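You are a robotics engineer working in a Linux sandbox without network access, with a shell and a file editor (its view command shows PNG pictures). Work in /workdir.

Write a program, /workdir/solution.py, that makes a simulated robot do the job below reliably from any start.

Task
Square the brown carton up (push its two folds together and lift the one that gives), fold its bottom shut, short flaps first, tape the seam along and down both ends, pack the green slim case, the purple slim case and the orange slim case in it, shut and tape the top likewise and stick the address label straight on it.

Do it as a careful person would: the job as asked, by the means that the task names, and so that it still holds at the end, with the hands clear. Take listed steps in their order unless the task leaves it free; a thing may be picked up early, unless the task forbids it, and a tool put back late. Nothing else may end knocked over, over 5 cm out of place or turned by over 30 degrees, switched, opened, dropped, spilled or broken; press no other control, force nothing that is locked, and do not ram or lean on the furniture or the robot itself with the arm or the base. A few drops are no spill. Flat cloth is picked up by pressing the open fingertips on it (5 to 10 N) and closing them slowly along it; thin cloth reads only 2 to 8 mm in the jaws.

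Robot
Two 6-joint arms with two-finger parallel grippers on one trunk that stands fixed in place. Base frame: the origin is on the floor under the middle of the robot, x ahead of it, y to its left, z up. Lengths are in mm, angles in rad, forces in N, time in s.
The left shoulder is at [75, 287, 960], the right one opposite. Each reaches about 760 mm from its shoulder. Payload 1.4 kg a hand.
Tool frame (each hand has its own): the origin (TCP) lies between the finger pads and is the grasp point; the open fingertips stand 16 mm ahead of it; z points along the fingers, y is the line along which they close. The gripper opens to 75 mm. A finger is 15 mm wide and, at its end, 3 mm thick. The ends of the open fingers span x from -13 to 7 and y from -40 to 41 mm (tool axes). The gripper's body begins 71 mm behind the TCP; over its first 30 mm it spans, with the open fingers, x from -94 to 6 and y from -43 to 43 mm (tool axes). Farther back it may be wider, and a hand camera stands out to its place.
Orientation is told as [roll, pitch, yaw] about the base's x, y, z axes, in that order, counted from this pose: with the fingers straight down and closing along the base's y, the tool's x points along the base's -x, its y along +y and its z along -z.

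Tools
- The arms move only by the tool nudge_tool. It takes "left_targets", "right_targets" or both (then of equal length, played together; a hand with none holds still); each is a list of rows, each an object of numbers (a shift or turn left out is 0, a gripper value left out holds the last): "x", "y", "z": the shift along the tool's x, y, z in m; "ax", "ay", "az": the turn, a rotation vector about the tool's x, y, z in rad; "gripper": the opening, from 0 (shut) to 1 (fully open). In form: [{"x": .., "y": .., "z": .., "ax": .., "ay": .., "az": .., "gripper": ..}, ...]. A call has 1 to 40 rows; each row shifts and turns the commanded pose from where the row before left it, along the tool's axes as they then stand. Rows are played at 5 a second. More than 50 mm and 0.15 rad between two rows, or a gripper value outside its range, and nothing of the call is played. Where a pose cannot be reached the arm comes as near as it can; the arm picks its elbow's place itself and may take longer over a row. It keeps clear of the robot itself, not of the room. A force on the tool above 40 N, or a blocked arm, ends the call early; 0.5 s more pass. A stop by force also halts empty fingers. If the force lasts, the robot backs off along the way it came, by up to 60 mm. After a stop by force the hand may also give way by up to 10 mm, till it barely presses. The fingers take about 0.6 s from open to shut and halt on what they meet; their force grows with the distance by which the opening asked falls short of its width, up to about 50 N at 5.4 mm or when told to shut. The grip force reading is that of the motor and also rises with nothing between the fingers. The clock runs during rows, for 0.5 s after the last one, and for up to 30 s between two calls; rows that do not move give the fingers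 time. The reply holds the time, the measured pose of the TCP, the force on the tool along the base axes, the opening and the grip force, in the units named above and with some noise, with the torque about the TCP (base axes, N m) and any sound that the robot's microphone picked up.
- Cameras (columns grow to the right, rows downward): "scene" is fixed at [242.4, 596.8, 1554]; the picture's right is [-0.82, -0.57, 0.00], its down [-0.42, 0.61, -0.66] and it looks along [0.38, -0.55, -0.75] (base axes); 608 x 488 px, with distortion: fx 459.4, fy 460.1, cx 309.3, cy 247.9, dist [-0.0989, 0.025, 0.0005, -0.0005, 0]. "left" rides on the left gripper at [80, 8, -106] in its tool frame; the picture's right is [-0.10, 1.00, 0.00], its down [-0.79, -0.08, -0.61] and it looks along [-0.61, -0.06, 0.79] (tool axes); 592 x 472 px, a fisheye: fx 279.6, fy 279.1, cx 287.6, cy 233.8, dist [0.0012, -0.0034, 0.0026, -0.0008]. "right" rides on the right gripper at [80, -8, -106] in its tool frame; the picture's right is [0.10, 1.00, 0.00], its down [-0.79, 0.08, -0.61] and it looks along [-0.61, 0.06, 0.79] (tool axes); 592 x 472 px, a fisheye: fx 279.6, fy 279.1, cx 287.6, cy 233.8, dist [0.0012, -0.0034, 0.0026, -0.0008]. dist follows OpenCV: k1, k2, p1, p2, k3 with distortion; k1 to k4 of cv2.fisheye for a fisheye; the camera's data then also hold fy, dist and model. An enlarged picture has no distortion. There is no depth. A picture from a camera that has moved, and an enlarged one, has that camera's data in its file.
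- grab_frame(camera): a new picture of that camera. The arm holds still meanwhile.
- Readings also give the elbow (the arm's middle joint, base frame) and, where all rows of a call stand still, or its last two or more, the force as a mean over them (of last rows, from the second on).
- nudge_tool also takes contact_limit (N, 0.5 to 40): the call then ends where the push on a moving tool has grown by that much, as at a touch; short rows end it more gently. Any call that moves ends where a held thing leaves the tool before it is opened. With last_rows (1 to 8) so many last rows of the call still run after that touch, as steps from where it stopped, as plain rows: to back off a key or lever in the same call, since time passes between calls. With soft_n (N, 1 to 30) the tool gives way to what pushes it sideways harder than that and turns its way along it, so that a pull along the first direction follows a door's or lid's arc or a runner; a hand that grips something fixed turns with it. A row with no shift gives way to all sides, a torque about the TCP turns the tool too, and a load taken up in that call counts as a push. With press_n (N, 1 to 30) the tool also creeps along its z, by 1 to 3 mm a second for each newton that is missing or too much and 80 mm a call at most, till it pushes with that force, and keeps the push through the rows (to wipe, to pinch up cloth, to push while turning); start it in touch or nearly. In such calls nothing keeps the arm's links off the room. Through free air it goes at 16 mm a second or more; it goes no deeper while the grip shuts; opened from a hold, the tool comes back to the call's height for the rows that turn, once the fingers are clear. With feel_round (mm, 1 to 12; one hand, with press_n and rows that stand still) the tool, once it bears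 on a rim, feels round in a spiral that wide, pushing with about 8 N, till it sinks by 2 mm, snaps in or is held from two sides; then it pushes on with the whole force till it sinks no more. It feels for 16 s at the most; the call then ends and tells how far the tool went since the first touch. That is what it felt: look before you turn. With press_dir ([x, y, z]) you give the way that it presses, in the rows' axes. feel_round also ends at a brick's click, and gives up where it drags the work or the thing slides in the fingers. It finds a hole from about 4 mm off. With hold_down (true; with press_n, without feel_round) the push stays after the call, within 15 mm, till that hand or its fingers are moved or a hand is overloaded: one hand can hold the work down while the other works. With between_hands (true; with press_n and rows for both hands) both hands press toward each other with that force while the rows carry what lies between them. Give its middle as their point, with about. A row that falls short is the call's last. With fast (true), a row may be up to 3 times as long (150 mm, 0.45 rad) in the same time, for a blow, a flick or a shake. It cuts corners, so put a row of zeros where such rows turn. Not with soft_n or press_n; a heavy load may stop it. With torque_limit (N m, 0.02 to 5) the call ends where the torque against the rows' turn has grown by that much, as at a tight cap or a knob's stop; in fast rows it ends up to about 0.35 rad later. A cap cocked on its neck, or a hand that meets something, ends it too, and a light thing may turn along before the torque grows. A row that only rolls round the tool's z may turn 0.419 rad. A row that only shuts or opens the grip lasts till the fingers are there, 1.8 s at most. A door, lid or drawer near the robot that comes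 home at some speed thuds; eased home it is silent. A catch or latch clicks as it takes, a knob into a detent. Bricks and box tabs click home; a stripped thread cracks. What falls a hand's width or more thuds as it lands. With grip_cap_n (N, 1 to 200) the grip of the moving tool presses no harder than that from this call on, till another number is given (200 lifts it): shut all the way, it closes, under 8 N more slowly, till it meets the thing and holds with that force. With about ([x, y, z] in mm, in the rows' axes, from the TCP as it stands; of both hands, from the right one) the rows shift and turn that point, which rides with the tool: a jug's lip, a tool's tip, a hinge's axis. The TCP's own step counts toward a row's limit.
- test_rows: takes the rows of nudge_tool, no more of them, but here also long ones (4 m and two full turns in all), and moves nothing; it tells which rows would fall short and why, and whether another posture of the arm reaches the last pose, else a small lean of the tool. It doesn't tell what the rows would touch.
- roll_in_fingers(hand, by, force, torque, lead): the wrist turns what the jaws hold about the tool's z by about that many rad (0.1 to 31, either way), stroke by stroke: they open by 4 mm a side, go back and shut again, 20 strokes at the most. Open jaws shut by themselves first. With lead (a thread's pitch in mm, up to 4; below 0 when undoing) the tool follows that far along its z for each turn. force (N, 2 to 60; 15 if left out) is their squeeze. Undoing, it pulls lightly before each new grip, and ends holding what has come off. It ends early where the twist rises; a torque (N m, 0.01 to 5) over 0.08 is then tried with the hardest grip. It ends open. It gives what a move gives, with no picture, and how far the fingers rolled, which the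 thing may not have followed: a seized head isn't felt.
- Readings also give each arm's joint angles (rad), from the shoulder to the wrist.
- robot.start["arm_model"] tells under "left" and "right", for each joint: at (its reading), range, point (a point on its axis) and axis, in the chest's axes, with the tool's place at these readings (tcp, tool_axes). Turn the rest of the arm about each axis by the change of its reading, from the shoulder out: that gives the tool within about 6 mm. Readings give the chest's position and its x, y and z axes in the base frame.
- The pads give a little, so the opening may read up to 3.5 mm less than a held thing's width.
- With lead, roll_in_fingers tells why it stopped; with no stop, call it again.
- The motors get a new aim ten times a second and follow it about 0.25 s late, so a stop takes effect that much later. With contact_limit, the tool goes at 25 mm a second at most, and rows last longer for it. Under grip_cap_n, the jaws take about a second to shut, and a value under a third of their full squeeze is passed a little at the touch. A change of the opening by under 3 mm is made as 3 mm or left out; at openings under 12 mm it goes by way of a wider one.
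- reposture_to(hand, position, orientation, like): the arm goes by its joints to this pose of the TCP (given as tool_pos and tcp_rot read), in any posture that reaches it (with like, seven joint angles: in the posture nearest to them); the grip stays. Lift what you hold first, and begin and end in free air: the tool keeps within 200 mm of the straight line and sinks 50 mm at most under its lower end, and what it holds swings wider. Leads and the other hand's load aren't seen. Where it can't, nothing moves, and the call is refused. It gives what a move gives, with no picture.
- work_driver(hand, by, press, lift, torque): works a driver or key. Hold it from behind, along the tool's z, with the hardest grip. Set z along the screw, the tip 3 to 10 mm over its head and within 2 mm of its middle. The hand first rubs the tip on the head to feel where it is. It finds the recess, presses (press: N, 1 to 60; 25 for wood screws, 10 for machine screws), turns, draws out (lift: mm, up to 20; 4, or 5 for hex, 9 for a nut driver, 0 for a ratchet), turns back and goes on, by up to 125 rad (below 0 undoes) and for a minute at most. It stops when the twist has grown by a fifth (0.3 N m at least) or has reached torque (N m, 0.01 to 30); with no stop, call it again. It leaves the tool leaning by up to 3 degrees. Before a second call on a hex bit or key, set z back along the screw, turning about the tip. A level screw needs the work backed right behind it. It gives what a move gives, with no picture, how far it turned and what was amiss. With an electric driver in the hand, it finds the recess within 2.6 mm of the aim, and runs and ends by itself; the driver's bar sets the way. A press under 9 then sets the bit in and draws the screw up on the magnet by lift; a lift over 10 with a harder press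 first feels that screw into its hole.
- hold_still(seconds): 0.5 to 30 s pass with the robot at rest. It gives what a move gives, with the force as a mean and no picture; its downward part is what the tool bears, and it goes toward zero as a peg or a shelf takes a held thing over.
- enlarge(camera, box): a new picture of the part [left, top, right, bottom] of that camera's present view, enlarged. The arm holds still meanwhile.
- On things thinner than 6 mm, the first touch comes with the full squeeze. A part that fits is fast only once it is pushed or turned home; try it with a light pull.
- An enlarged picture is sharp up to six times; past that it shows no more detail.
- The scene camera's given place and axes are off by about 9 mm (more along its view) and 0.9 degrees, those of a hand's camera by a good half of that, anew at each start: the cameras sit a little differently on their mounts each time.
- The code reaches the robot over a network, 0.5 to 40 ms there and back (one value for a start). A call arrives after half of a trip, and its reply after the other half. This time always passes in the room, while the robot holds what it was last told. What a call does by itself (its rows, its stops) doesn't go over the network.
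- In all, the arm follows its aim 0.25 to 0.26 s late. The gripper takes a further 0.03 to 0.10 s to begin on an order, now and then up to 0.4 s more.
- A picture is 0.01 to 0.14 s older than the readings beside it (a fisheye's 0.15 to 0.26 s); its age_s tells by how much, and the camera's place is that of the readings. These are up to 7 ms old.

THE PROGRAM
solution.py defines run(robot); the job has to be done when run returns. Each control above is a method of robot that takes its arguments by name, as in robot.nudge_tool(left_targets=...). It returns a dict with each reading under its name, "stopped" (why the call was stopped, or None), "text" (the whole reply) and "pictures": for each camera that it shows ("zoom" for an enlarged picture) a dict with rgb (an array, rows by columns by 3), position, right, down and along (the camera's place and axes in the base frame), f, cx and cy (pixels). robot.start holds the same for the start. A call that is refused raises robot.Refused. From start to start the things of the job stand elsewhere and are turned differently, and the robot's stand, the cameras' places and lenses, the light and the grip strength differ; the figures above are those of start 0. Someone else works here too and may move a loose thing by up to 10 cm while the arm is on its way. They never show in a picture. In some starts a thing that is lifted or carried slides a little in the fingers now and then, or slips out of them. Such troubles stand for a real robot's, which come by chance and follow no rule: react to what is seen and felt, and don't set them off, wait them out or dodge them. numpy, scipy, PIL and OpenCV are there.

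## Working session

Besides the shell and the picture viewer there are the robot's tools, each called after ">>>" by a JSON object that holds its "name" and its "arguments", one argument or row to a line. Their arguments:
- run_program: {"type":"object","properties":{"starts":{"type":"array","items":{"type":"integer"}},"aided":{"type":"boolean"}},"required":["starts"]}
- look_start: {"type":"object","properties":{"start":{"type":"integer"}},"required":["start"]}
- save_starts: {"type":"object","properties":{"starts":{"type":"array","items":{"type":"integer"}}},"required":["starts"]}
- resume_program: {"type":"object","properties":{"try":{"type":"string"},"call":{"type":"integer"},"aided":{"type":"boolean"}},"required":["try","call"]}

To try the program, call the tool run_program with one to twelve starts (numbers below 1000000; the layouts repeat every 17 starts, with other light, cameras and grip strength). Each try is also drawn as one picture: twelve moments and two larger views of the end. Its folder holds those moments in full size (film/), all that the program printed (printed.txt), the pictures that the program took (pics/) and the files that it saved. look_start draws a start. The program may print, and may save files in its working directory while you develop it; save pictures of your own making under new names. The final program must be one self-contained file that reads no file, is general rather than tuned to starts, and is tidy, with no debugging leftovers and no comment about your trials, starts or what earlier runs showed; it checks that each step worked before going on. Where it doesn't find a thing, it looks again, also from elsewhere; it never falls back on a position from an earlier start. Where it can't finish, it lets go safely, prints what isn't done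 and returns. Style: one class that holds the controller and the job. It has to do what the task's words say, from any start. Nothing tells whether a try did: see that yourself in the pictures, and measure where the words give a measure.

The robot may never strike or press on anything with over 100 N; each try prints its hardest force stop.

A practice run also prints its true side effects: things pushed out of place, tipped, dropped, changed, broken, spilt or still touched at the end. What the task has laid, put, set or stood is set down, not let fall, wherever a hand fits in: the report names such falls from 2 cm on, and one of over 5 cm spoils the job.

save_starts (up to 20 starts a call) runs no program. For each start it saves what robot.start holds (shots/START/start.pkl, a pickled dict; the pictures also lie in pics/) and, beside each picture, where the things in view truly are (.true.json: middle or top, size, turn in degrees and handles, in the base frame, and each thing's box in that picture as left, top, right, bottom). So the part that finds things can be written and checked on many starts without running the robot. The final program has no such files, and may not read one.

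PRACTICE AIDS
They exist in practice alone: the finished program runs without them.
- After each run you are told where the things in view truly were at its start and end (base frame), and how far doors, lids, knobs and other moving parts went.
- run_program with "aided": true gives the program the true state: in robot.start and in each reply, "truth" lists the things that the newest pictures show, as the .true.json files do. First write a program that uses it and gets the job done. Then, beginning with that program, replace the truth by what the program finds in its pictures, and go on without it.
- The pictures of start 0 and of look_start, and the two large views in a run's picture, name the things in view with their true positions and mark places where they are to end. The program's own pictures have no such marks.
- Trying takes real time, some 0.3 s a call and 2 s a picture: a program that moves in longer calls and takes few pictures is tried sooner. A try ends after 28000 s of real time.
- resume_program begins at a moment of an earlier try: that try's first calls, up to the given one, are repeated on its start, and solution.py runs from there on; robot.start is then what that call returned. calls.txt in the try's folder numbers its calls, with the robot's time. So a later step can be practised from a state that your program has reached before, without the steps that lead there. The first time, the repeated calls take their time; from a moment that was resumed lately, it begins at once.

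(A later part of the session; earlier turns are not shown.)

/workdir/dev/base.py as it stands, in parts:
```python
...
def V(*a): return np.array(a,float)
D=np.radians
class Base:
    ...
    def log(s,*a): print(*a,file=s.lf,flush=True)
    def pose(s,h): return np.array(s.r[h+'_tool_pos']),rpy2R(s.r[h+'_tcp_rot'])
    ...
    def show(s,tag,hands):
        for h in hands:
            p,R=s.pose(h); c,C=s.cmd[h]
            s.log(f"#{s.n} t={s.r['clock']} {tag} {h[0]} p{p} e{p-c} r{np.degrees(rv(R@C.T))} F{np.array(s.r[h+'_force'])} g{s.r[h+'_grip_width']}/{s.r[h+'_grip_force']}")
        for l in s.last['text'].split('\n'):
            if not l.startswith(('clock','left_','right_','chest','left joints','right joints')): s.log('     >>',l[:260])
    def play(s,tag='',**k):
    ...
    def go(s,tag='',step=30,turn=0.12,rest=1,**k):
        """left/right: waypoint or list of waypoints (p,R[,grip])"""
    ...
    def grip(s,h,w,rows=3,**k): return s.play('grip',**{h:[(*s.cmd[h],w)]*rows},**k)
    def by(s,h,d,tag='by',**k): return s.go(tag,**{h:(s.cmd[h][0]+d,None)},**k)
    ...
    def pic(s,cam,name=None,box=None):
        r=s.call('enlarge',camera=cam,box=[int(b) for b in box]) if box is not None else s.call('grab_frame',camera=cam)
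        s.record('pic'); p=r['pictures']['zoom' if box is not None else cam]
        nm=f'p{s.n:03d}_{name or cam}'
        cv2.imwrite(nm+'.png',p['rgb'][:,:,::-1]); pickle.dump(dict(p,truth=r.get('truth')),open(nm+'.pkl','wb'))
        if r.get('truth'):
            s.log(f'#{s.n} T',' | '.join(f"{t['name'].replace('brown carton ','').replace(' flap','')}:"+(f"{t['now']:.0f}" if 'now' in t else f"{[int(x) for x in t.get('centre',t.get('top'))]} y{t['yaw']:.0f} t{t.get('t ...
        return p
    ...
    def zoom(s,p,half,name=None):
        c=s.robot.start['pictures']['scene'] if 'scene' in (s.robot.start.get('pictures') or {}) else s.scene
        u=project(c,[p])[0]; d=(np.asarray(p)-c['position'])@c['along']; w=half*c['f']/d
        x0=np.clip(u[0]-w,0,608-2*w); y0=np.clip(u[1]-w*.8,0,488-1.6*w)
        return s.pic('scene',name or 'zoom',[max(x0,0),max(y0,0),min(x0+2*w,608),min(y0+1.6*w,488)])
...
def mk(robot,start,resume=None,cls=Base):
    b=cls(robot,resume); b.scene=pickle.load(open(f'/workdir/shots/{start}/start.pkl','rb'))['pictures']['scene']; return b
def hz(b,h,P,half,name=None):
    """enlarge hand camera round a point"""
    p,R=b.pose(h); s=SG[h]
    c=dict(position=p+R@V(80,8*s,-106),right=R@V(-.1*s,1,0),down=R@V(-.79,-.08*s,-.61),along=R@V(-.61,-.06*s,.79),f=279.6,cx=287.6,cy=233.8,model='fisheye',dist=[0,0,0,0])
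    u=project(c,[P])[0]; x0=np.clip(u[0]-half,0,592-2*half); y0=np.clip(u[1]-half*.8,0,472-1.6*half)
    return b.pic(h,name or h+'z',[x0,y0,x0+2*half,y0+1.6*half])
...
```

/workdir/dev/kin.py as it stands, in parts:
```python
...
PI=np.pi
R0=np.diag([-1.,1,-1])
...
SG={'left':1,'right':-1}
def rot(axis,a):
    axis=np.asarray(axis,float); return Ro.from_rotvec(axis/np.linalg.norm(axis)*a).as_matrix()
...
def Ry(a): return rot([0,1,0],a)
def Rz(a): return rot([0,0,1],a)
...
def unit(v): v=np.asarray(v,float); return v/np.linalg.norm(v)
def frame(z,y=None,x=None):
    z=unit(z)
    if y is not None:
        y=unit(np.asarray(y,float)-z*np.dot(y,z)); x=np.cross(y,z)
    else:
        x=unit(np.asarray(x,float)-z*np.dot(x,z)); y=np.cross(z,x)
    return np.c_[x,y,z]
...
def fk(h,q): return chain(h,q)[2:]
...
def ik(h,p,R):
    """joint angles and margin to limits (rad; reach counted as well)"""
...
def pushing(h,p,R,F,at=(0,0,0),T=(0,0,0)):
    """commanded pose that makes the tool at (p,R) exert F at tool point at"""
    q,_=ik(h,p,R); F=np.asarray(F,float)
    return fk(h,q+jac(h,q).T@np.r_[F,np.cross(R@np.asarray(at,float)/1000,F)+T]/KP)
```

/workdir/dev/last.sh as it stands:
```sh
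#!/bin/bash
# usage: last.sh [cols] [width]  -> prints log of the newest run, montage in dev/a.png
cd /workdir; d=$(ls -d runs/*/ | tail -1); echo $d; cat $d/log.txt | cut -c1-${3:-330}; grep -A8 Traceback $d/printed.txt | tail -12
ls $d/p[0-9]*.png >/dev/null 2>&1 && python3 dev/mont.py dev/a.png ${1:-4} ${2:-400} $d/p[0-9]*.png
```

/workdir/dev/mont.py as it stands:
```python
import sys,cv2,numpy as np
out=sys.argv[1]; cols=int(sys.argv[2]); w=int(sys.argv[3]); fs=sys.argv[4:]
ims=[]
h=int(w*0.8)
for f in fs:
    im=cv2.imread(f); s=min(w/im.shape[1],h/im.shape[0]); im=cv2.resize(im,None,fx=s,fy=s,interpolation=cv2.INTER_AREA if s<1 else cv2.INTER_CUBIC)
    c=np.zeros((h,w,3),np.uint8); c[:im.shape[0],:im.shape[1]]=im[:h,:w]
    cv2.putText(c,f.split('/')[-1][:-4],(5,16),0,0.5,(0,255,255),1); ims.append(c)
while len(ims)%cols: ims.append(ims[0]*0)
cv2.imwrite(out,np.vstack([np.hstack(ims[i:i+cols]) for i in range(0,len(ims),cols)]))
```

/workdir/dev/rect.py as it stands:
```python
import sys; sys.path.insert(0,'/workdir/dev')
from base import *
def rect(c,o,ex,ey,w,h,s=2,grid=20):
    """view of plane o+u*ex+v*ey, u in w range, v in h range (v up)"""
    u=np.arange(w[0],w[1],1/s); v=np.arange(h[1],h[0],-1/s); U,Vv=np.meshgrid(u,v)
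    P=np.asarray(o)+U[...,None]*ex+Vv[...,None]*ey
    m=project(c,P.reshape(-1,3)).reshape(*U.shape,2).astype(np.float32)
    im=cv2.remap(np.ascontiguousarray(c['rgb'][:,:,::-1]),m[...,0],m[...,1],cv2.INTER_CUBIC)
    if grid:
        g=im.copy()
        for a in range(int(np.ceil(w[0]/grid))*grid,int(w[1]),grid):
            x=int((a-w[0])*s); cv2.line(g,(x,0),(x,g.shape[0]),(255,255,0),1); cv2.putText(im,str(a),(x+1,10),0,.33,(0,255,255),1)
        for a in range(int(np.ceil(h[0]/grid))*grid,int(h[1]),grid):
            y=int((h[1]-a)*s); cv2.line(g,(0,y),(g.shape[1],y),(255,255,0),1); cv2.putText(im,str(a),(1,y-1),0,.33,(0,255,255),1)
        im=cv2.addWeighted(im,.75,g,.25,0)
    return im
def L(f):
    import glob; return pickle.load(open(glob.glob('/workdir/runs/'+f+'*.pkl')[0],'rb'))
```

View /workdir/dev/a.png

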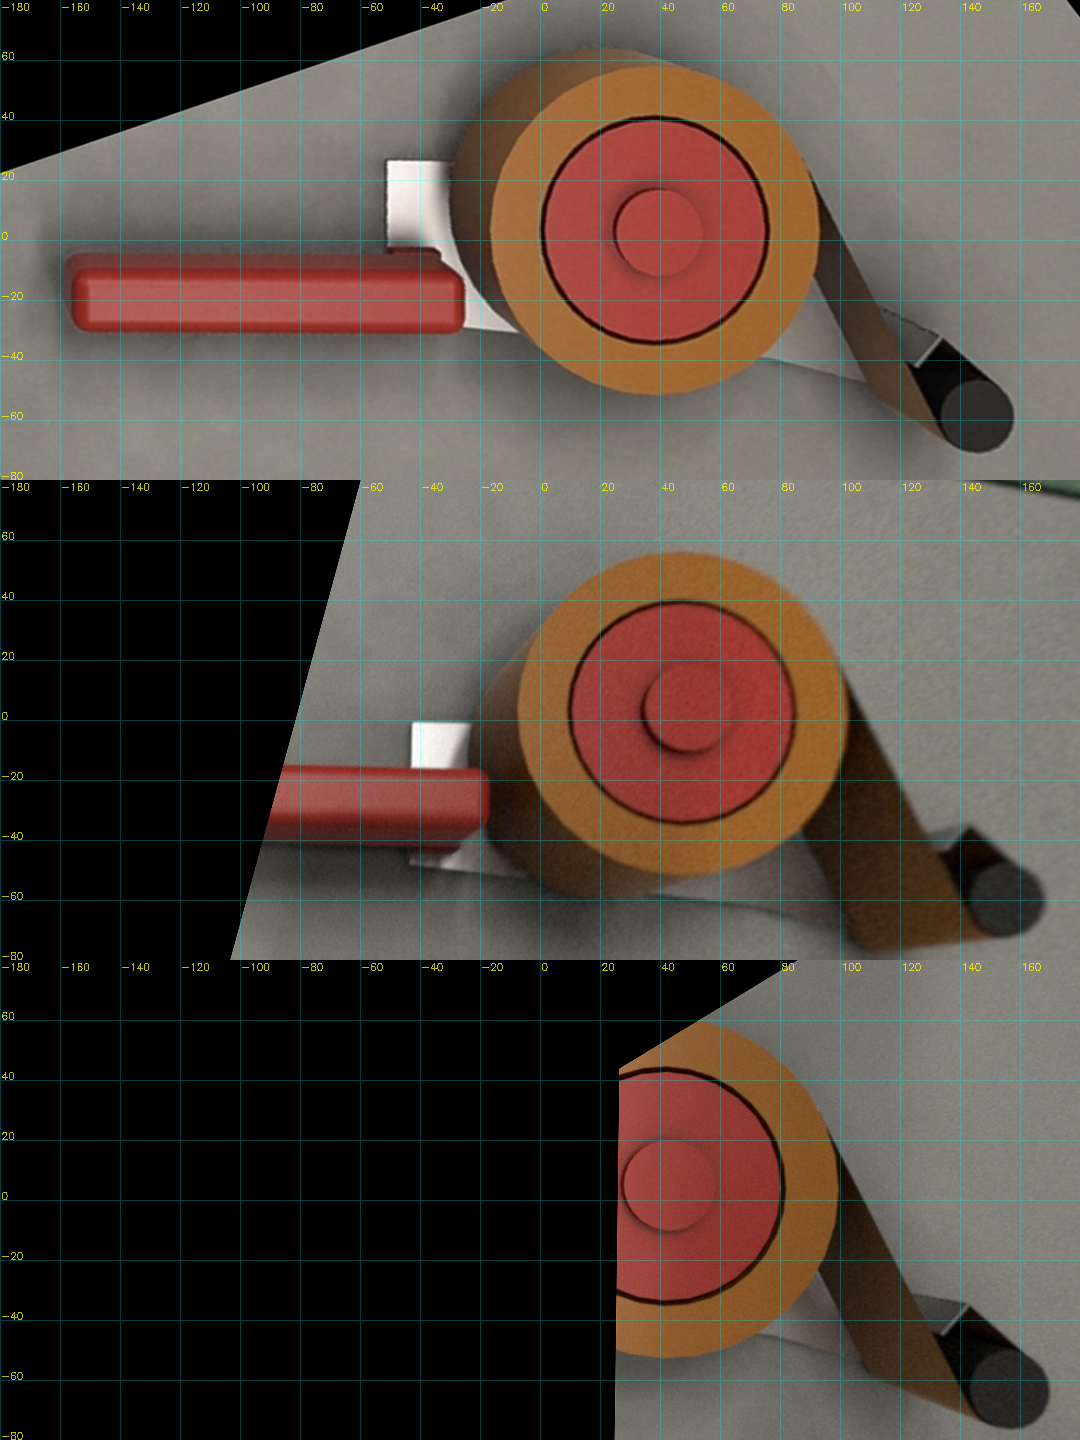

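```bash
cd /workdir
python3 - <<'E'
import sys; sys.path.insert(0,'/workdir/dev')
from rect import *
ims=[]
for s in (4,0,7,12):
    c=pickle.load(open(f'/workdir/shots/{s}/start.pkl','rb'))['pictures']['scene']
    ims.append(rect(c,V(0,0,740),V(0,-1,0),V(1,0,0),(-900,600),(50,1000),.55,100))
ims[1]=rect(L('006_start4/p004'),V(0,0,740),V(0,-1,0),V(1,0,0),(-900,600),(50,1000),.55,100)
cv2.imwrite('dev/a.png',np.vstack([np.hstack(ims[:2]),np.hstack(ims[2:])]))
E
```

```text
(no output)
```

View /workdir/dev/a.png

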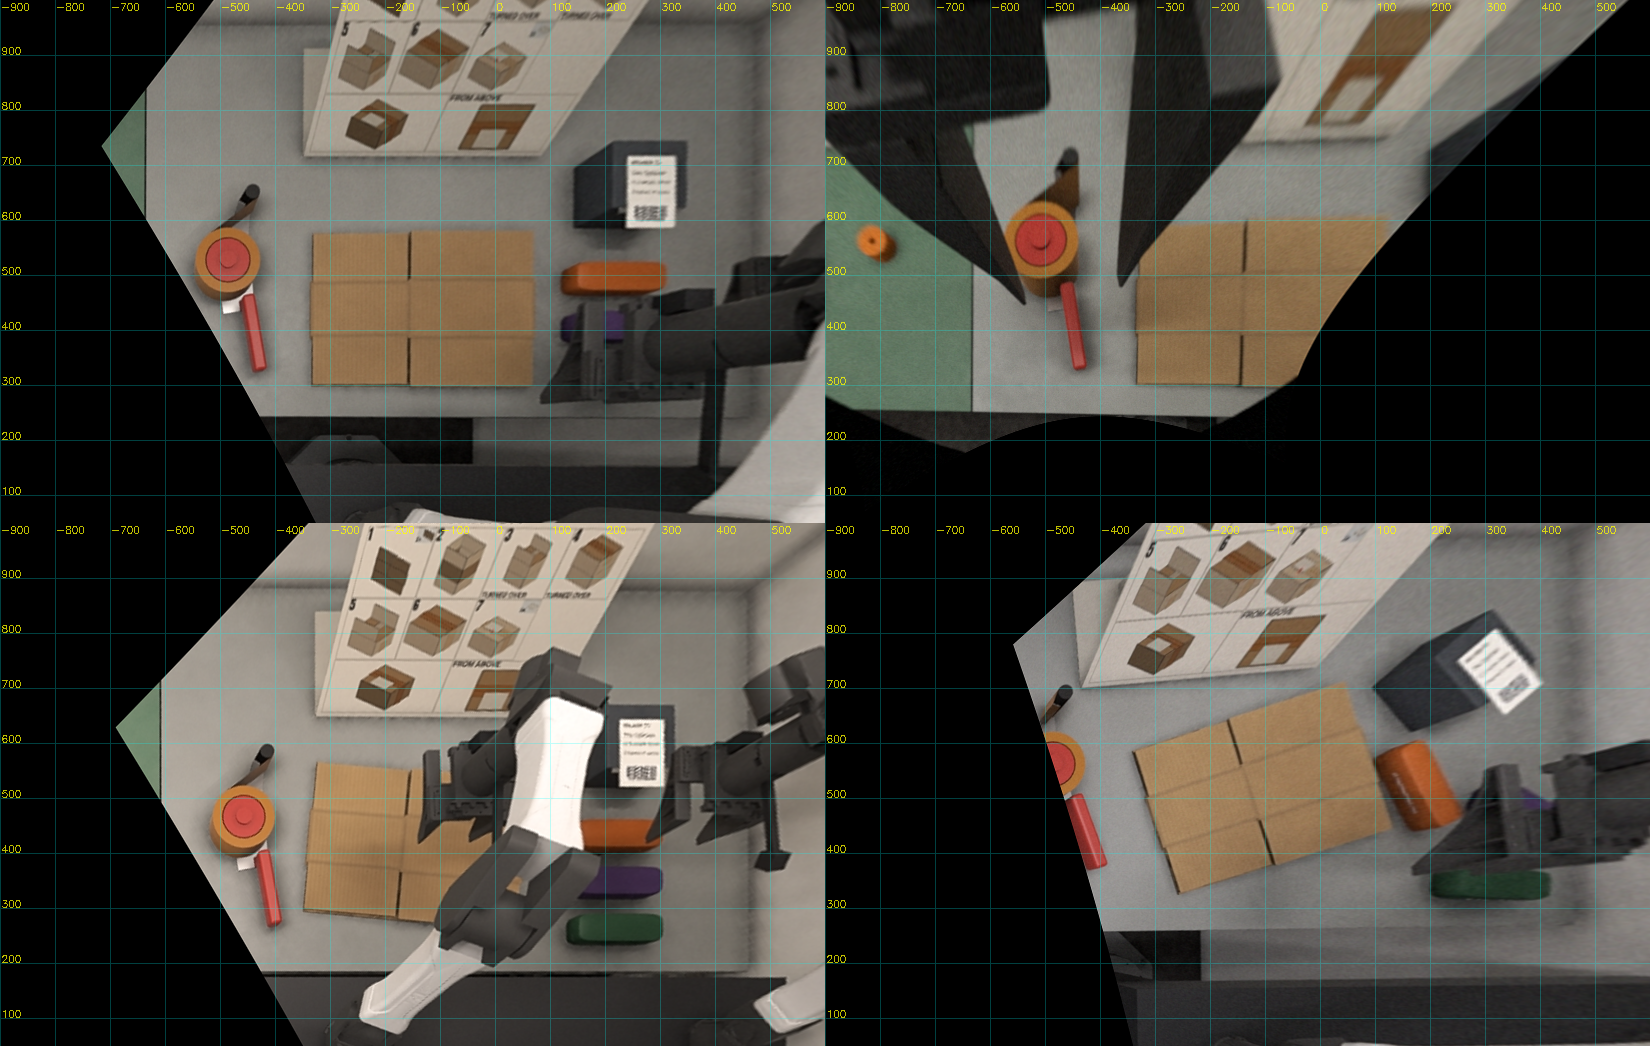

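```bash
cd /workdir; cat >> dev/base.py <<'E'
ROLLER=V(186.5,34.5,0); GCOM=V(75,-15,0)
def gunR(psi,lean):
    m=V(np.cos(psi),np.sin(psi),0); return frame(V(m[1],-m[0],0),x=-V(0,0,1)*np.cos(lean)-m*np.sin(lean))
def gunpose(c,psi,lean,F=(0,0,0),h='left',W=5.):
    R=gunR(psi,lean); p=np.asarray(c,float)-R@ROLLER
    return pushing(h,p,R,np.asarray(F,float)+V(0,0,W),ROLLER,np.cross(R@(GCOM-ROLLER)/1000,V(0,0,W)))
def gun_truth(b):
    t=b.truth['red tape gun']; return np.array(t['centre']),Rz(D(t['yaw']))
def lookat(h,P,cam,up=(0,0,1)):
    """tool pose whose camera at cam looks at P (picture's down toward -up)"""
    s=SG[h]; a=unit(np.asarray(P,float)-cam); d=unit(-(np.asarray(up,float)-a*np.dot(up,a)))
    A=unit(V(-.61,-.06*s,.79)); Dn=V(-.79,-.08*s,-.61); Dn=unit(Dn-A*(Dn@A))
    R=np.c_[np.cross(d,a),d,a]@np.c_[np.cross(Dn,A),Dn,A].T
    return (cam-R@V(80,8*s,-106),R)
E
cat > solution.py <<'E'
import sys; sys.path.insert(0,'/workdir/dev')
from base import *
def run(robot):
    b=mk(robot,4); b.keep=lambda n:'gun' in n
    c,G=V(469,484,769),Rz(D(10))
    p=c+G@V(-75,-16,0); R=G@R0
    b.go(left=[(p+V(0,0,90),R,55),(p+V(0,0,-10),R)]); b.grip('left',0)
    R2=Rz(D(108))@R0; p2=V(400,410,769)
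    at=V(-100,15,0)
    b.go(left=[pushing('left',p+V(0,0,60),R,(0,0,5),at),pushing('left',p2+V(0,0,60),R2,(0,0,5),at),(p2+V(0,0,-8),R2)])
    b.grip('left',55); b.by('left',V(0,0,110)); b.pic('left')
    c,G=gun_truth(b); p=c+G@V(-45,-16,0); R=G@Rz(PI)@R0
    R1=Rz(D(20))@R0
    b.go(left=[(p+V(0,0,100),R1),(p+V(0,0,100),R),(p+V(0,0,-10),R)]); b.grip('left',0); b.pic('left')
    b.go(left=pushing('left',p+V(0,0,130),R,(0,0,5),GCOM)); b.pic('left')
    Rm=Rz(D(-30))@Ry(D(-45))@R0
    b.go(left=[pushing('left',V(400,330,1000),Rm@Rz(D(-60))*1,(0,0,5),GCOM)]) if 0 else None
    b.log(ik('left',*b.pose('left')),ik('left',*gunpose(V(435,150,840),D(80),0)))
    q0=ik('left',*b.cmd['left'])[0]; q1=ik('left',*gunpose(V(435,150,840),D(80),0))[0]
    path=[fk('left',q0+(q1-q0)*t) for t in np.linspace(0,1,20)[1:]]
    b.log([int((p+R@ROLLER)[2]) for p,R in path])
E
```

```text
(no output)
```

>>> {"name": "run_program", "arguments": {
  "starts": [4],
  "aided": true
}}

```text
start 4: the program ran to its end; ended at 25 s after 11 calls; force stops 0; side effects: parcel gun is still touched; picture: runs/019_start4/film.png
truly, at the start (base frame, mm): brown carton middle [435.0, 235.0, 742.0], turned -90.0 degrees; green slim case middle [317.0, -175.0, 759.0], turned -90.0 degrees; brown carton inside top [390.0, 235.0, 828.0], turned -90.0 degrees; purple slim case middle [401.0, -175.0, 759.0], turned -90.0 degrees; orange slim case middle [485.0, -175.0, 759.0], turned -90.0 degrees; address label middle [605.0, -180.0, 815.0], turned -90.0 degrees; brown carton right bottom flap middle [345.0, 40.0, 745.0], turned to -0.0 degrees (shut 90.0, open 0.0); brown carton back bottom flap middle [341.0, 65.0, 752.0], turned to 0.0 degrees (shut 90.0, open 0.0);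 brown carton back wall middle [435.0, 65.0, 752.0], turned to 178.0 degrees (shut 90.0, open 0.0); brown carton front bottom flap middle [341.0, 235.0, 742.0], turned to 0.0 degrees (shut 90.0, open 0.0); brown carton left bottom flap middle [345.0, 260.0, 749.0], turned to 0.0 degrees (shut 90.0, open 0.0); brown carton back top flap middle [529.0, 65.0, 752.0], turned to 0.0 degrees (shut 90.0, open 0.0); brown carton left wall middle [435.0, 260.0, 749.0], turned to 2.0 degrees (shut 90.0, open 0.0); label feeder middle [631.0, -180.0, 777.0], turned -90.0 degrees; brown carton front top flap middle [529.0, 235.0, 742.0], turned to 0.0 degrees (shut 90.0, open 0.0); brown carton left top flap middle [525.0, 260.0, 749.0], turned to 0.0 degrees (shut 90.0, open 0.0)
truly, at the end (base frame, mm): brown carton middle [435.0, 235.0, 742.0], turned -90.0 degrees; green slim case middle [317.0, -175.0, 759.0], turned -90.0 degrees; brown carton inside top [390.0, 235.0, 828.0], turned -90.0 degrees; purple slim case middle [401.0, -175.0, 759.0], turned -90.0 degrees; orange slim case middle [485.0, -175.0, 759.0], turned -90.0 degrees; address label middle [605.0, -180.0, 815.0], turned -90.0 degrees; red tape gun middle [356.0, 467.0, 894.0], turned 109.0 degrees; brown carton left bottom flap middle [345.0, 260.0, 749.0], turned to 0.0 degrees (shut 90.0, open 0.0); brown carton left wall middle [435.0, 260.0, 749.0], turned to 2.0 degrees (shut 90.0, open 0.0); brown carton front bottom flap middle [341.0, 235.0, 742.0], turned to 0.0 degrees (shut 90.0, open 0.0); brown carton left top flap middle [525.0, 260.0, 749.0], turned to 0.0 degrees (shut 90.0, open 0.0); brown carton right bottom flap middle [345.0, 40.0, 745.0], turned to -0.0 degrees (shut 90.0, open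 0.0); brown carton front top flap middle [529.0, 235.0, 742.0], turned to 0.0 degrees (shut 90.0, open 0.0); brown carton back bottom flap middle [341.0, 65.0, 752.0], turned to 0.0 degrees (shut 90.0, open 0.0); brown carton back wall middle [435.0, 65.0, 752.0], turned to 178.0 degrees (shut 90.0, open 0.0); brown carton back top flap middle [529.0, 65.0, 752.0], turned to 0.0 degrees (shut 90.0, open 0.0)
truly, parts that move: brown carton right bottom flap turns from 90 (shut) to 0 (open) degrees: -0 at the start, -0 to -0 on the way, -0 at the end; brown carton back bottom flap turns from 90 (shut) to 0 (open) degrees: 0 at the start, 0 to 0 on the way, 0 at the end; brown carton back wall turns from 90 (shut) to 0 (open) degrees: 178 at the start, 178 to 178 on the way, 178 at the end; brown carton front bottom flap turns from 90 (shut) to 0 (open) degrees: 0 at the start, 0 to 0 on the way, 0 at the end; brown carton left bottom flap turns from 90 (shut) to 0 (open) degrees: 0 at the start, 0 to 0 on the way, 0 at the end; brown carton back top flap turns from 90 (shut) to 0 (open) degrees: 0 at the start, 0 to 0 on the way, 0 at the end; brown carton left wall turns from 90 (shut) to 0 (open) degrees: 2 at the start, 2 to 2 on the way, 2 at the end; brown carton front top flap turns from 90 (shut) to 0 (open) degrees: 0 at the start, 0 to 0 on the way, 0 at the end
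```

```bash
cd /workdir; dev/last.sh 3 450
```

```text
runs/019_start4/
#1 t=4.4  l p[400.5 454.9 768.2] e[ 2.6 -0.3  9.2] r[ 0.3 -0.6  0.1] F[1.1 0.8 2.5] g55.1/0.1
#2 t=5.9 grip l p[401.2 455.2 768. ] e[ 3.3 -0.   9. ] r[ 0.4 -0.7  0.1] F[-1.8 -1.   4.9] g21.8/53.3
#3 t=10.9  l p[398.2 407.  769.4] e[-1.8 -3.   8.4] r[-0.9  0.2 -0.7] F[-1.  -0.5  6. ] g21.8/54.0
#4 t=12.6 grip l p[398.3 406.3 770. ] e[-1.7 -3.7  9. ] r[-1.   0.3 -0.7] F[-0.4  0.5 -0.1] g54.8/0.0
#5 t=14.2 by l p[397.7 406.2 860.1] e[ -2.3  -3.8 -10.9] r[-1.2  0.6 -0.6] F[ 0.7 -1.  -2.5] g54.8/0.1
#6 T red tape gun:[360, 468, 769] y108 t0
#7 t=21.2  l p[391.8 431.3 764. ] e[2.7 1.2 5. ] r[-0.5 -0.2  0.8] F[0.5 1.4 1.9] g54.8/0.0
#8 t=22.6 grip l p[392.3 431.6 763.3] e[3.2 1.5 4.3] r[-0.3 -0.5  0.4] F[-0.5  0.9  2.8] g21.8/54.2
#9 T red tape gun:[361, 469, 769] y109 t0
#10 t=24.6  l p[387.5 430.1 889.3] e[ -1.7 -10.1 -22.4] r[-4.1  1.   0.4] F[-0.2  0.  -6.2] g21.8/54.4
#11 T red tape gun:[356, 467, 894] y109 t1
(array([-0.3,  0.4,  1.7,  1. ,  1.6, -1.5]), np.float64(0.49916581346542643)) (array([ 0.6, -0.2,  2.6, -1. ,  2. ,  0. ]), np.float64(0.4815455012067664))
[927, 929, 930, 928, 924, 919, 912, 904, 895, 886, 877, 869, 863, 859, 857, 859, 864, 873, 886]
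```

View /workdir/dev/a.png

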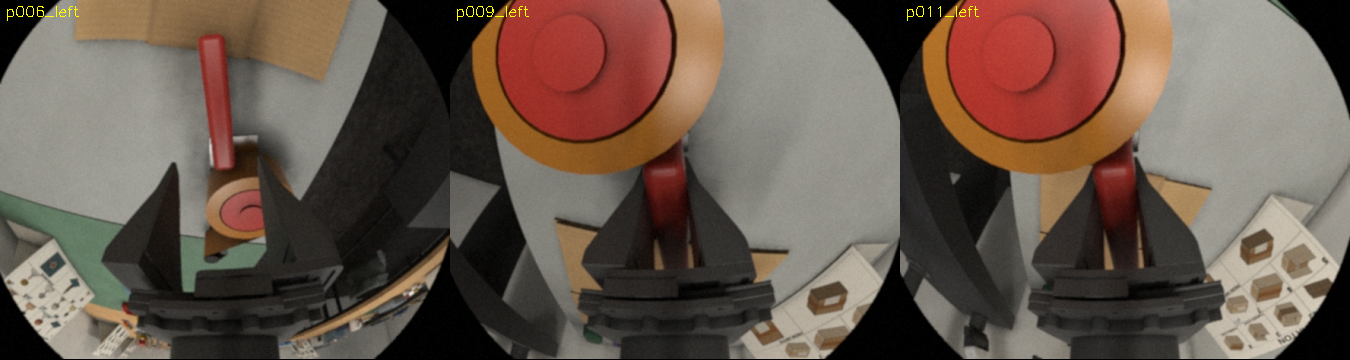

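```bash
cd /workdir; cat >> dev/base.py <<'E'
def viewpose(h,P,cam,minz=790):
    best=None; a=unit(np.asarray(P,float)-cam)
    for off in (0,-.3,.3,-.6,.6):
      for r in np.arange(-PI,PI,.2):
        p,R=lookat(h,P,cam,rot(a,r)@V(0,0,1)); R=R@Ry(off); p=cam-R@V(80,8*SG[h],-106)
        m=min(ik(h,p,R)[1],.3)-.2*abs(off)-.02*abs(r)+min(0,p[2]-minz)/50
        if best is None or m>best[0]: best=(m,p,R)
    return best[1:]
def jgo(b,tag='',dq=.1,**k):
    W={h:k.pop(h) for h in H if h in k}; Q={h:(ik(h,*b.cmd[h])[0],ik(h,*w[:2])[0]) for h,w in W.items()}
    n=max(int(np.ceil(np.abs(q1-q0).max()/dq)) for q0,q1 in Q.values())+1
    return b.go(tag,step=49,turn=.149,**{h:[(*fk(h,q0+(q1-q0)*t),W[h][2] if len(W[h])>2 else None) for t in np.linspace(0,1,n+1)[1:]] for h,(q0,q1) in Q.items()},**k)
E
cat > solution.py <<'E'
import sys; sys.path.insert(0,'/workdir/dev')
from base import *
def run(robot):
    b=mk(robot,4,('019_start4',11)); b.keep=lambda n:'gun' in n or n=='brown carton'
    psi=D(80); m=V(np.cos(psi),np.sin(psi),0); c=V(430,50,765)
    jgo(b,right=(*viewpose('right',c+40*m,V(570,-90,900)),0))
    jgo(b,left=gunpose(c+V(0,0,70),psi,D(20)))
    def see(s,t): 
        p,R=b.pose('left'); b.log('   roller',p+R@ROLLER); hz(b,'right',p+R@ROLLER+V(0,0,10)-20*m,90,t)
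    see(0,'above')
    b.go('down',left=gunpose(c,psi,D(20),(0,0,-8)),step=10); see(0,'down')
    for s in (40,120):
        b.go('pull',left=gunpose(c+s*m,psi,D(20),V(0,0,-8)+2*m),step=10); see(s,f'pull{s}')
    for l in (0,-15):
        b.go('tilt',left=gunpose(c+s*m,psi,D(l),V(0,0,-8)+2*m),step=10,turn=.05); see(s,f'tilt{l}')
E
```

```text
(no output)
```

>>> {"name": "resume_program", "arguments": {
  "try": "019_start4",
  "call": 11,
  "aided": true
}}

```text
start 4: the program ran to its end; ended at 47 s after 13 calls; force stops 0; side effects: parcel gun is still touched; picture: runs/020_start4/film.png
truly, at the start (base frame, mm): brown carton middle [435.0, 235.0, 742.0], turned -90.0 degrees; green slim case middle [317.0, -175.0, 759.0], turned -90.0 degrees; brown carton inside top [390.0, 235.0, 828.0], turned -90.0 degrees; purple slim case middle [401.0, -175.0, 759.0], turned -90.0 degrees; orange slim case middle [485.0, -175.0, 759.0], turned -90.0 degrees; address label middle [605.0, -180.0, 815.0], turned -90.0 degrees; brown carton right bottom flap middle [345.0, 40.0, 745.0], turned to -0.0 degrees (shut 90.0, open 0.0); brown carton back bottom flap middle [341.0, 65.0, 752.0], turned to 0.0 degrees (shut 90.0, open 0.0); brown carton back wall middle [435.0, 65.0, 752.0], turned to 178.0 degrees (shut 90.0, open 0.0); brown carton front bottom flap middle [341.0, 235.0, 742.0], turned to 0.0 degrees (shut 90.0, open 0.0); brown carton left bottom flap middle [345.0, 260.0, 749.0], turned to 0.0 degrees (shut 90.0, open 0.0); brown carton back top flap middle [529.0, 65.0, 752.0], turned to 0.0 degrees (shut 90.0, open 0.0); brown carton left wall middle [435.0, 260.0, 749.0], turned to 2.0 degrees (shut 90.0, open 0.0); label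 feeder middle [631.0, -180.0, 777.0], turned -90.0 degrees; brown carton front top flap middle [529.0, 235.0, 742.0], turned to 0.0 degrees (shut 90.0, open 0.0); brown carton left top flap middle [525.0, 260.0, 749.0], turned to 0.0 degrees (shut 90.0, open 0.0)
truly, at the end (base frame, mm): brown carton middle [435.0, 235.0, 742.0], turned -90.0 degrees; green slim case middle [317.0, -175.0, 759.0], turned -90.0 degrees; brown carton inside top [390.0, 235.0, 828.0], turned -90.0 degrees; purple slim case middle [401.0, -175.0, 759.0], turned -90.0 degrees; orange slim case middle [485.0, -175.0, 759.0], turned -90.0 degrees; address label middle [605.0, -180.0, 815.0], turned -90.0 degrees; red tape gun middle [436.0, 71.0, 906.0], turned 51.0 degrees; brown carton right top flap middle [525.0, 40.0, 745.0], turned to 0.0 degrees (shut 90.0, open 0.0); brown carton back top flap middle [529.0, 65.0, 752.0], turned to 0.0 degrees (shut 90.0, open 0.0); brown carton right wall middle [435.0, 40.0, 745.0], turned to 2.0 degrees (shut 90.0, open 0.0); brown carton back wall middle [435.0, 65.0, 752.0], turned to 178.0 degrees (shut 90.0, open 0.0); brown carton right bottom flap middle [345.0, 40.0, 745.0], turned to 0.0 degrees (shut 90.0, open 0.0); brown carton back bottom flap middle [341.0, 65.0, 752.0], turned to 0.0 degrees (shut 90.0, open 0.0); label feeder middle [631.0, -180.0, 777.0], turned -90.0 degrees; brown carton left wall middle [435.0, 260.0, 749.0], turned to 2.0 degrees (shut 90.0, open 0.0); brown carton front top flap middle [529.0, 235.0, 742.0], turned to 0.0 degrees (shut 90.0, open 0.0)
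truly, parts that move: brown carton right bottom flap turns from 90 (shut) to 0 (open) degrees: -0 at the start, -0 to -0 on the way, 0 at the end; brown carton back bottom flap turns from 90 (shut) to 0 (open) degrees: 0 at the start, 0 to 0 on the way, 0 at the end; brown carton back wall turns from 90 (shut) to 0 (open) degrees: 178 at the start, 178 to 178 on the way, 178 at the end; brown carton front bottom flap turns from 90 (shut) to 0 (open) degrees: 0 at the start, 0 to 0 on the way, 0 at the end; brown carton left bottom flap turns from 90 (shut) to 0 (open) degrees: 0 at the start, 0 to 0 on the way, 0 at the end; brown carton back top flap turns from 90 (shut) to 0 (open) degrees: 0 at the start, 0 to 0 on the way, 0 at the end; brown carton left wall turns from 90 (shut) to 0 (open) degrees: 2 at the start, 2 to 2 on the way, 2 at the end; brown carton front top flap turns from 90 (shut) to 0 (open) degrees: 0 at the start, 0 to 0 on the way, 0 at the end
```

```bash
cd /workdir; dev/last.sh 3 520
```

```text
runs/020_start4/
#12 t=30.3  r p[497.7  -1.2 838.9] e[-5.1 -2.2  8.9] r[-1.1  0.2 -0.4] F[-8.1 -3.2  0.2] g0.0/41.6
#13 t=36.2  l p[437.7 122.1 959.2] e[0. 0. 0.] r[-9.5  3.9  4.3] F[-0.3 -0.2 -1.7] g21.8/53.9
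     >> stops so far: 1
     >> stopped in row 24 (left hand): the arm was blocked; the commanded pose is now the measured one
   roller [401.1 133.7 773.5]
#14 T brown carton:[435, 235, 742] y-90 t0 | red tape gun:[425, 100, 916] y-144 t80
#15 t=38.2 down l p[444.  103.8 948.9] e[14.5 17.6 23.6] r[-6.   0.4  9.1] F[-1.4  6.7  7.1] g21.8/54.5
     >> stops so far: 1
   roller [427.6  64.  764.2]
#16 T brown carton:[435, 235, 746] y-90 t2 | red tape gun:[440, 74, 914] y-96 t87
#17 t=40.2 pull l p[444.8 120.9 944.7] e[  7.9 -16.3  26.3] r[-13.4  -1.2   4.1] F[ 1.5 -2.7  1.1] g21.8/54.0
     >> stops so far: 1
   roller [428.1  67.4 763.5]
#18 T brown carton:[435, 235, 746] y-90 t2 | red tape gun:[438, 84, 912] y-97 t88
#19 t=42.7 pull l p[454.7 194.9 941.8] e[  4.  -17.8  19. ] r[-14.6  -2.5   3. ] F[-0.5 -1.6  5.7] g21.8/53.5
     >> stops so far: 1
   roller [443.1 130.7 763.7]
#20 T brown carton:[435, 235, 742] y-90 t0 | red tape gun:[450, 155, 912] y-94 t90
#21 t=44.9 tilt l p[446.7 131.1 954.5] e[  6.8 -17.5  30.3] r[-16.7  -2.7   2.6] F[1.  0.2 0.1] g21.8/53.9
     >> stops so far: 1
   roller [443.2 122.2 765.1]
#22 T brown carton:[435, 235, 745] y-90 t2 | red tape gun:[442, 104, 915] y-91 t91
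#23 t=46.7 tilt l p[440.1  86.9 951.7] e[  6.1 -13.9  35.6] r[-14.4  -1.4   2.9] F[-1.3  2.8  5.4] g21.8/53.8
     >> stops so far: 1
   roller [441.5 127.9 766.5]
#24 T brown carton:[435, 235, 742] y-90 t0 | red tape gun:[436, 71, 906] y51 t91
```

View /workdir/dev/a.png

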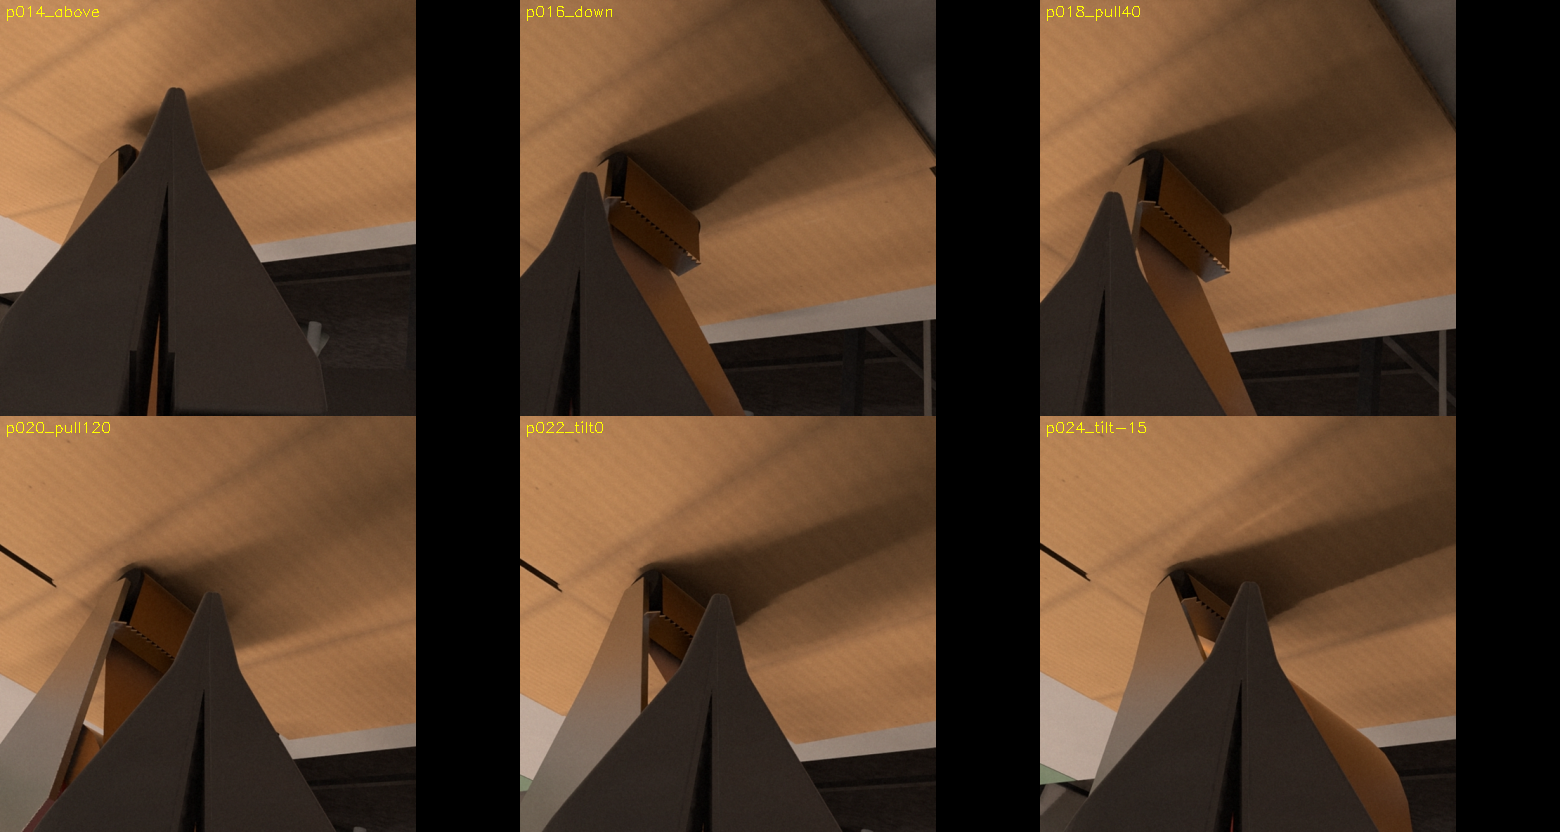

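```bash
cd /workdir; python3 - <<'E'
import pickle
h=pickle.load(open('runs/020_start4/hist.pkl','rb'))
for e in h:
    if e['n']==13: print(e['r']['text'])
E
ls runs/020_start4/film; python3 dev/mont.py dev/a.png 3 600 runs/020_start4/film/*{04,06,11}* runs/020_start4/p024*.png
```

```text
clock: 36.2
left_tool_pos: [437.7, 122.1, 959.2]
left_tcp_rot: [-0.569, -1.337, 0.55]
left_force: [-0.3, -0.2, -1.7]
left_wrist_torque: [0.04, -0.17, 0.04]
left_grip_width: 21.8
left_grip_force: 53.9
left_joint angles: [0.642, 0.01, 0.0, 2.552, -0.75, 2.168, 0.264]
left_elbow: [78.1, 285.7, 1224.2]
right_tool_pos: [496.7, -8.3, 840.2]
right_tcp_rot: [-0.194, -0.381, 2.337]
right_force: [0.0, -0.5, -0.3]
right_wrist_torque: [0.03, -0.02, 0.03]
right_grip_width: 0.0
right_grip_force: 41.7
right_joint angles: [0.538, 0.976, 0.0, 0.941, 1.112, 1.161, -1.738]
right_elbow: [265.1, -178.0, 1107.9]
left joints allow a turn about the tool's z of: [2.269, -1.745]
chest position: [0.0, 0.1, 960.0]
chest axes: [[1.0, 0.0, -0.0001], [0.0, 1.0, 0.0], [0.0001, 0.0, 1.0]]
stops so far: 1
stopped in row 24 (left hand): the arm was blocked; the commanded pose is now the measured one
00_0s.png
01_6s.png
02_6s.png
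03_13s.png
04_21s.png
05_21s.png
06_30s.png
07_30s.png
08_36s.png
09_43s.png
10_43s.png
11_47s.png
```

View /workdir/runs/020_start4/film.png

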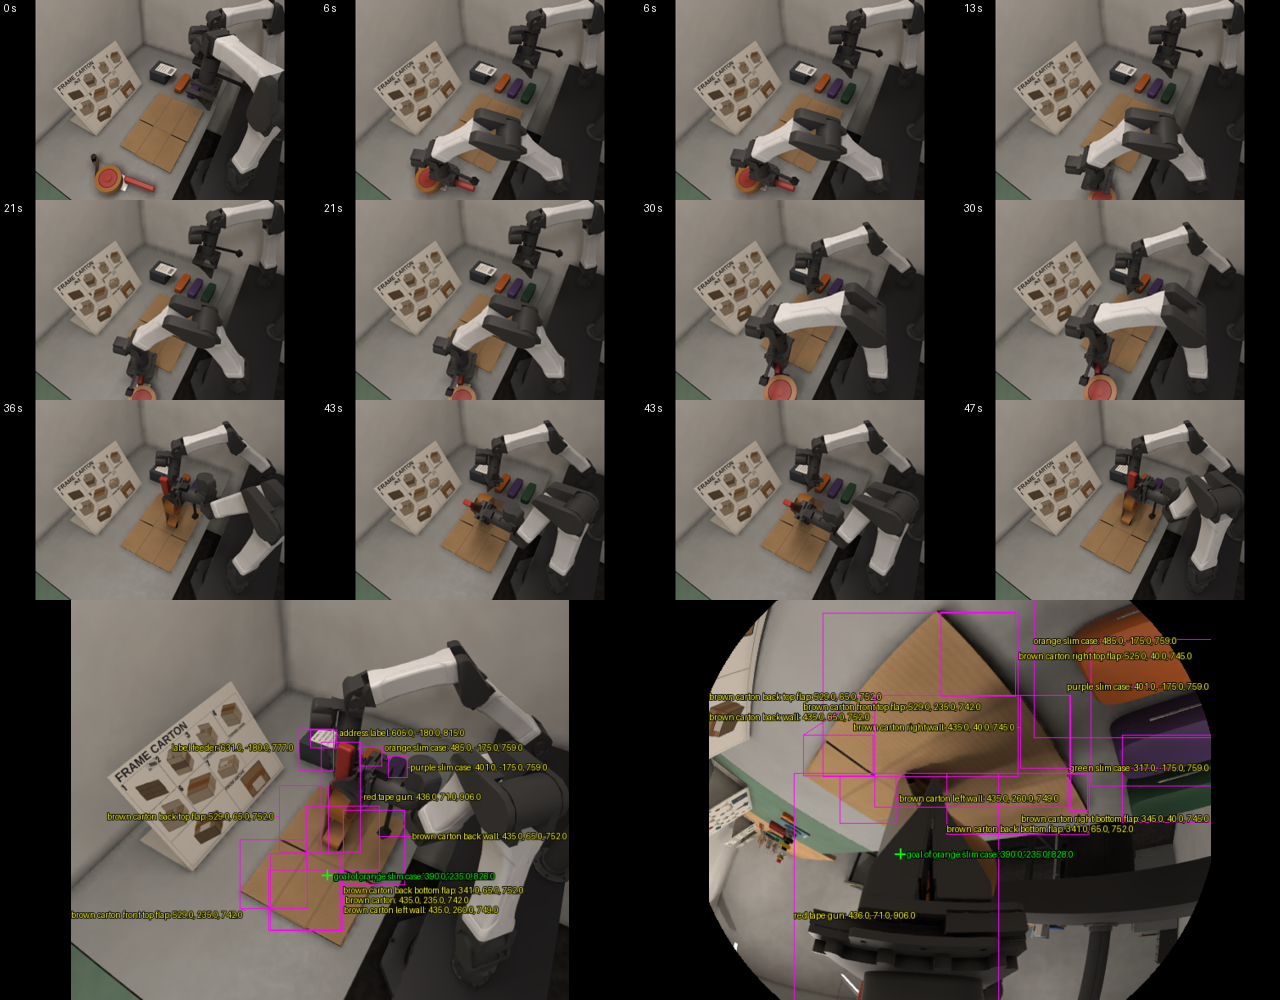

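```bash
cd /workdir; python3 - <<'E'
import re
s=open('dev/base.py').read()
s=s.replace("""        p,R=s.pose(h)
        pts=""","""        p,R=s.pose(h)
        if 'now the measured' in s.last['text']: return p,R
        pts=""")
s=s.replace("if not l.startswith(('clock',","if not l.startswith(('clock','stops so',")
open('dev/base.py','w').write(s)
E
cat > solution.py <<'E'
import sys; sys.path.insert(0,'/workdir/dev')
from base import *
def run(robot):
    b=mk(robot,4,('019_start4',11)); b.keep=lambda n:'gun' in n or n=='brown carton'
    psi=D(80); m=V(np.cos(psi),np.sin(psi),0); c=V(510,30,765)
    jgo(b,left=gunpose(c+V(0,100,130),psi,D(30)))
    jgo(b,left=gunpose(c+V(0,0,50),psi,D(30)))
    b.go(right=(V(420,-120,900),Rz(D(40))@Ry(D(-60))@R0,75))
    def see(s,t): 
        p,R=b.pose('left'); b.log('   roller',p+R@ROLLER); hz(b,'right',p+R@ROLLER+V(0,0,10)-20*m,70,t)
    see(0,'above')
    b.go('down',left=gunpose(c,psi,D(30),(0,0,-12)),step=10); see(0,'down')
    for s in (40,120):
        b.go('pull',left=gunpose(c+s*m,psi,D(30),V(0,0,-12)+2*m),step=10); see(s,f'pull{s}')
    b.go('up',left=gunpose(c+s*m+V(0,0,60),psi,D(30)),step=10); see(s,'up'); b.zoom(c+60*m,150)
E
```

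```text
(no output)
```

>>> {"name": "resume_program", "arguments": {
  "try": "019_start4",
  "call": 11,
  "aided": true
}}

```text
start 4: the program ran to its end; ended at 48 s after 13 calls; force stops 0; side effects: parcel gun is still touched; picture: runs/021_start4/film.png
truly, at the start (base frame, mm): brown carton middle [435.0, 235.0, 742.0], turned -90.0 degrees; green slim case middle [317.0, -175.0, 759.0], turned -90.0 degrees; brown carton inside top [390.0, 235.0, 828.0], turned -90.0 degrees; purple slim case middle [401.0, -175.0, 759.0], turned -90.0 degrees; orange slim case middle [485.0, -175.0, 759.0], turned -90.0 degrees; address label middle [605.0, -180.0, 815.0], turned -90.0 degrees; brown carton right bottom flap middle [345.0, 40.0, 745.0], turned to -0.0 degrees (shut 90.0, open 0.0); brown carton back bottom flap middle [341.0, 65.0, 752.0], turned to 0.0 degrees (shut 90.0, open 0.0); brown carton back wall middle [435.0, 65.0, 752.0], turned to 178.0 degrees (shut 90.0, open 0.0); brown carton front bottom flap middle [341.0, 235.0, 742.0], turned to 0.0 degrees (shut 90.0, open 0.0); brown carton left bottom flap middle [345.0, 260.0, 749.0], turned to 0.0 degrees (shut 90.0, open 0.0); brown carton back top flap middle [529.0, 65.0, 752.0], turned to 0.0 degrees (shut 90.0, open 0.0); brown carton left wall middle [435.0, 260.0, 749.0], turned to 2.0 degrees (shut 90.0, open 0.0); label feeder middle [631.0, -180.0, 777.0], turned -90.0 degrees; brown carton front top flap middle [529.0, 235.0, 742.0], turned to 0.0 degrees (shut 90.0, open 0.0); brown carton left top flap middle [525.0, 260.0, 749.0], turned to 0.0 degrees (shut 90.0, open 0.0)
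truly, at the end (base frame, mm): brown carton middle [435.0, 235.0, 742.0], turned -90.0 degrees; green slim case middle [317.0, -175.0, 759.0], turned -90.0 degrees; brown carton inside top [390.0, 235.0, 828.0], turned -90.0 degrees; purple slim case middle [401.0, -175.0, 759.0], turned -90.0 degrees; orange slim case middle [485.0, -175.0, 759.0], turned -90.0 degrees; address label middle [605.0, -180.0, 815.0], turned -90.0 degrees; red tape gun middle [533.0, 174.0, 961.0], turned -97.0 degrees; brown carton right wall middle [435.0, 40.0, 745.0], turned to 2.0 degrees (shut 90.0, open 0.0); brown carton right bottom flap middle [345.0, 40.0, 745.0], turned to -0.0 degrees (shut 90.0, open 0.0); brown carton back wall middle [435.0, 65.0, 752.0], turned to 178.0 degrees (shut 90.0, open 0.0); brown carton left top flap middle [525.0, 260.0, 749.0], turned to 0.0 degrees (shut 90.0, open 0.0); brown carton right top flap middle [525.0, 40.0, 745.0], turned to -0.1 degrees (shut 90.0, open 0.0); brown carton front top flap middle [529.0, 235.0, 742.0], turned to 0.0 degrees (shut 90.0, open 0.0); brown carton back bottom flap middle [341.0, 65.0, 752.0], turned to 0.0 degrees (shut 90.0, open 0.0); label feeder middle [631.0, -180.0, 777.0], turned -90.0 degrees; brown carton back top flap middle [529.0, 65.0, 751.0], turned to 0.4 degrees (shut 90.0, open 0.0)
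truly, parts that move: brown carton right bottom flap turns from 90 (shut) to 0 (open) degrees: -0 at the start, -0 to -0 on the way, -0 at the end; brown carton back bottom flap turns from 90 (shut) to 0 (open) degrees: 0 at the start, 0 to 0 on the way, 0 at the end; brown carton back wall turns from 90 (shut) to 0 (open) degrees: 178 at the start, 178 to 178 on the way, 178 at the end; brown carton front bottom flap turns from 90 (shut) to 0 (open) degrees: 0 at the start, 0 to 0 on the way, 0 at the end; brown carton left bottom flap turns from 90 (shut) to 0 (open) degrees: 0 at the start, 0 to 0 on the way, 0 at the end; brown carton back top flap turns from 90 (shut) to 0 (open) degrees: 0 at the start, 0 to 0.5 on the way, 0.4 at the end; brown carton left wall turns from 90 (shut) to 0 (open) degrees: 2 at the start, 2 to 2 on the way, 2 at the end; brown carton front top flap turns from 90 (shut) to 0 (open) degrees: 0 at the start, 0 to 0 on the way, 0 at the end
```

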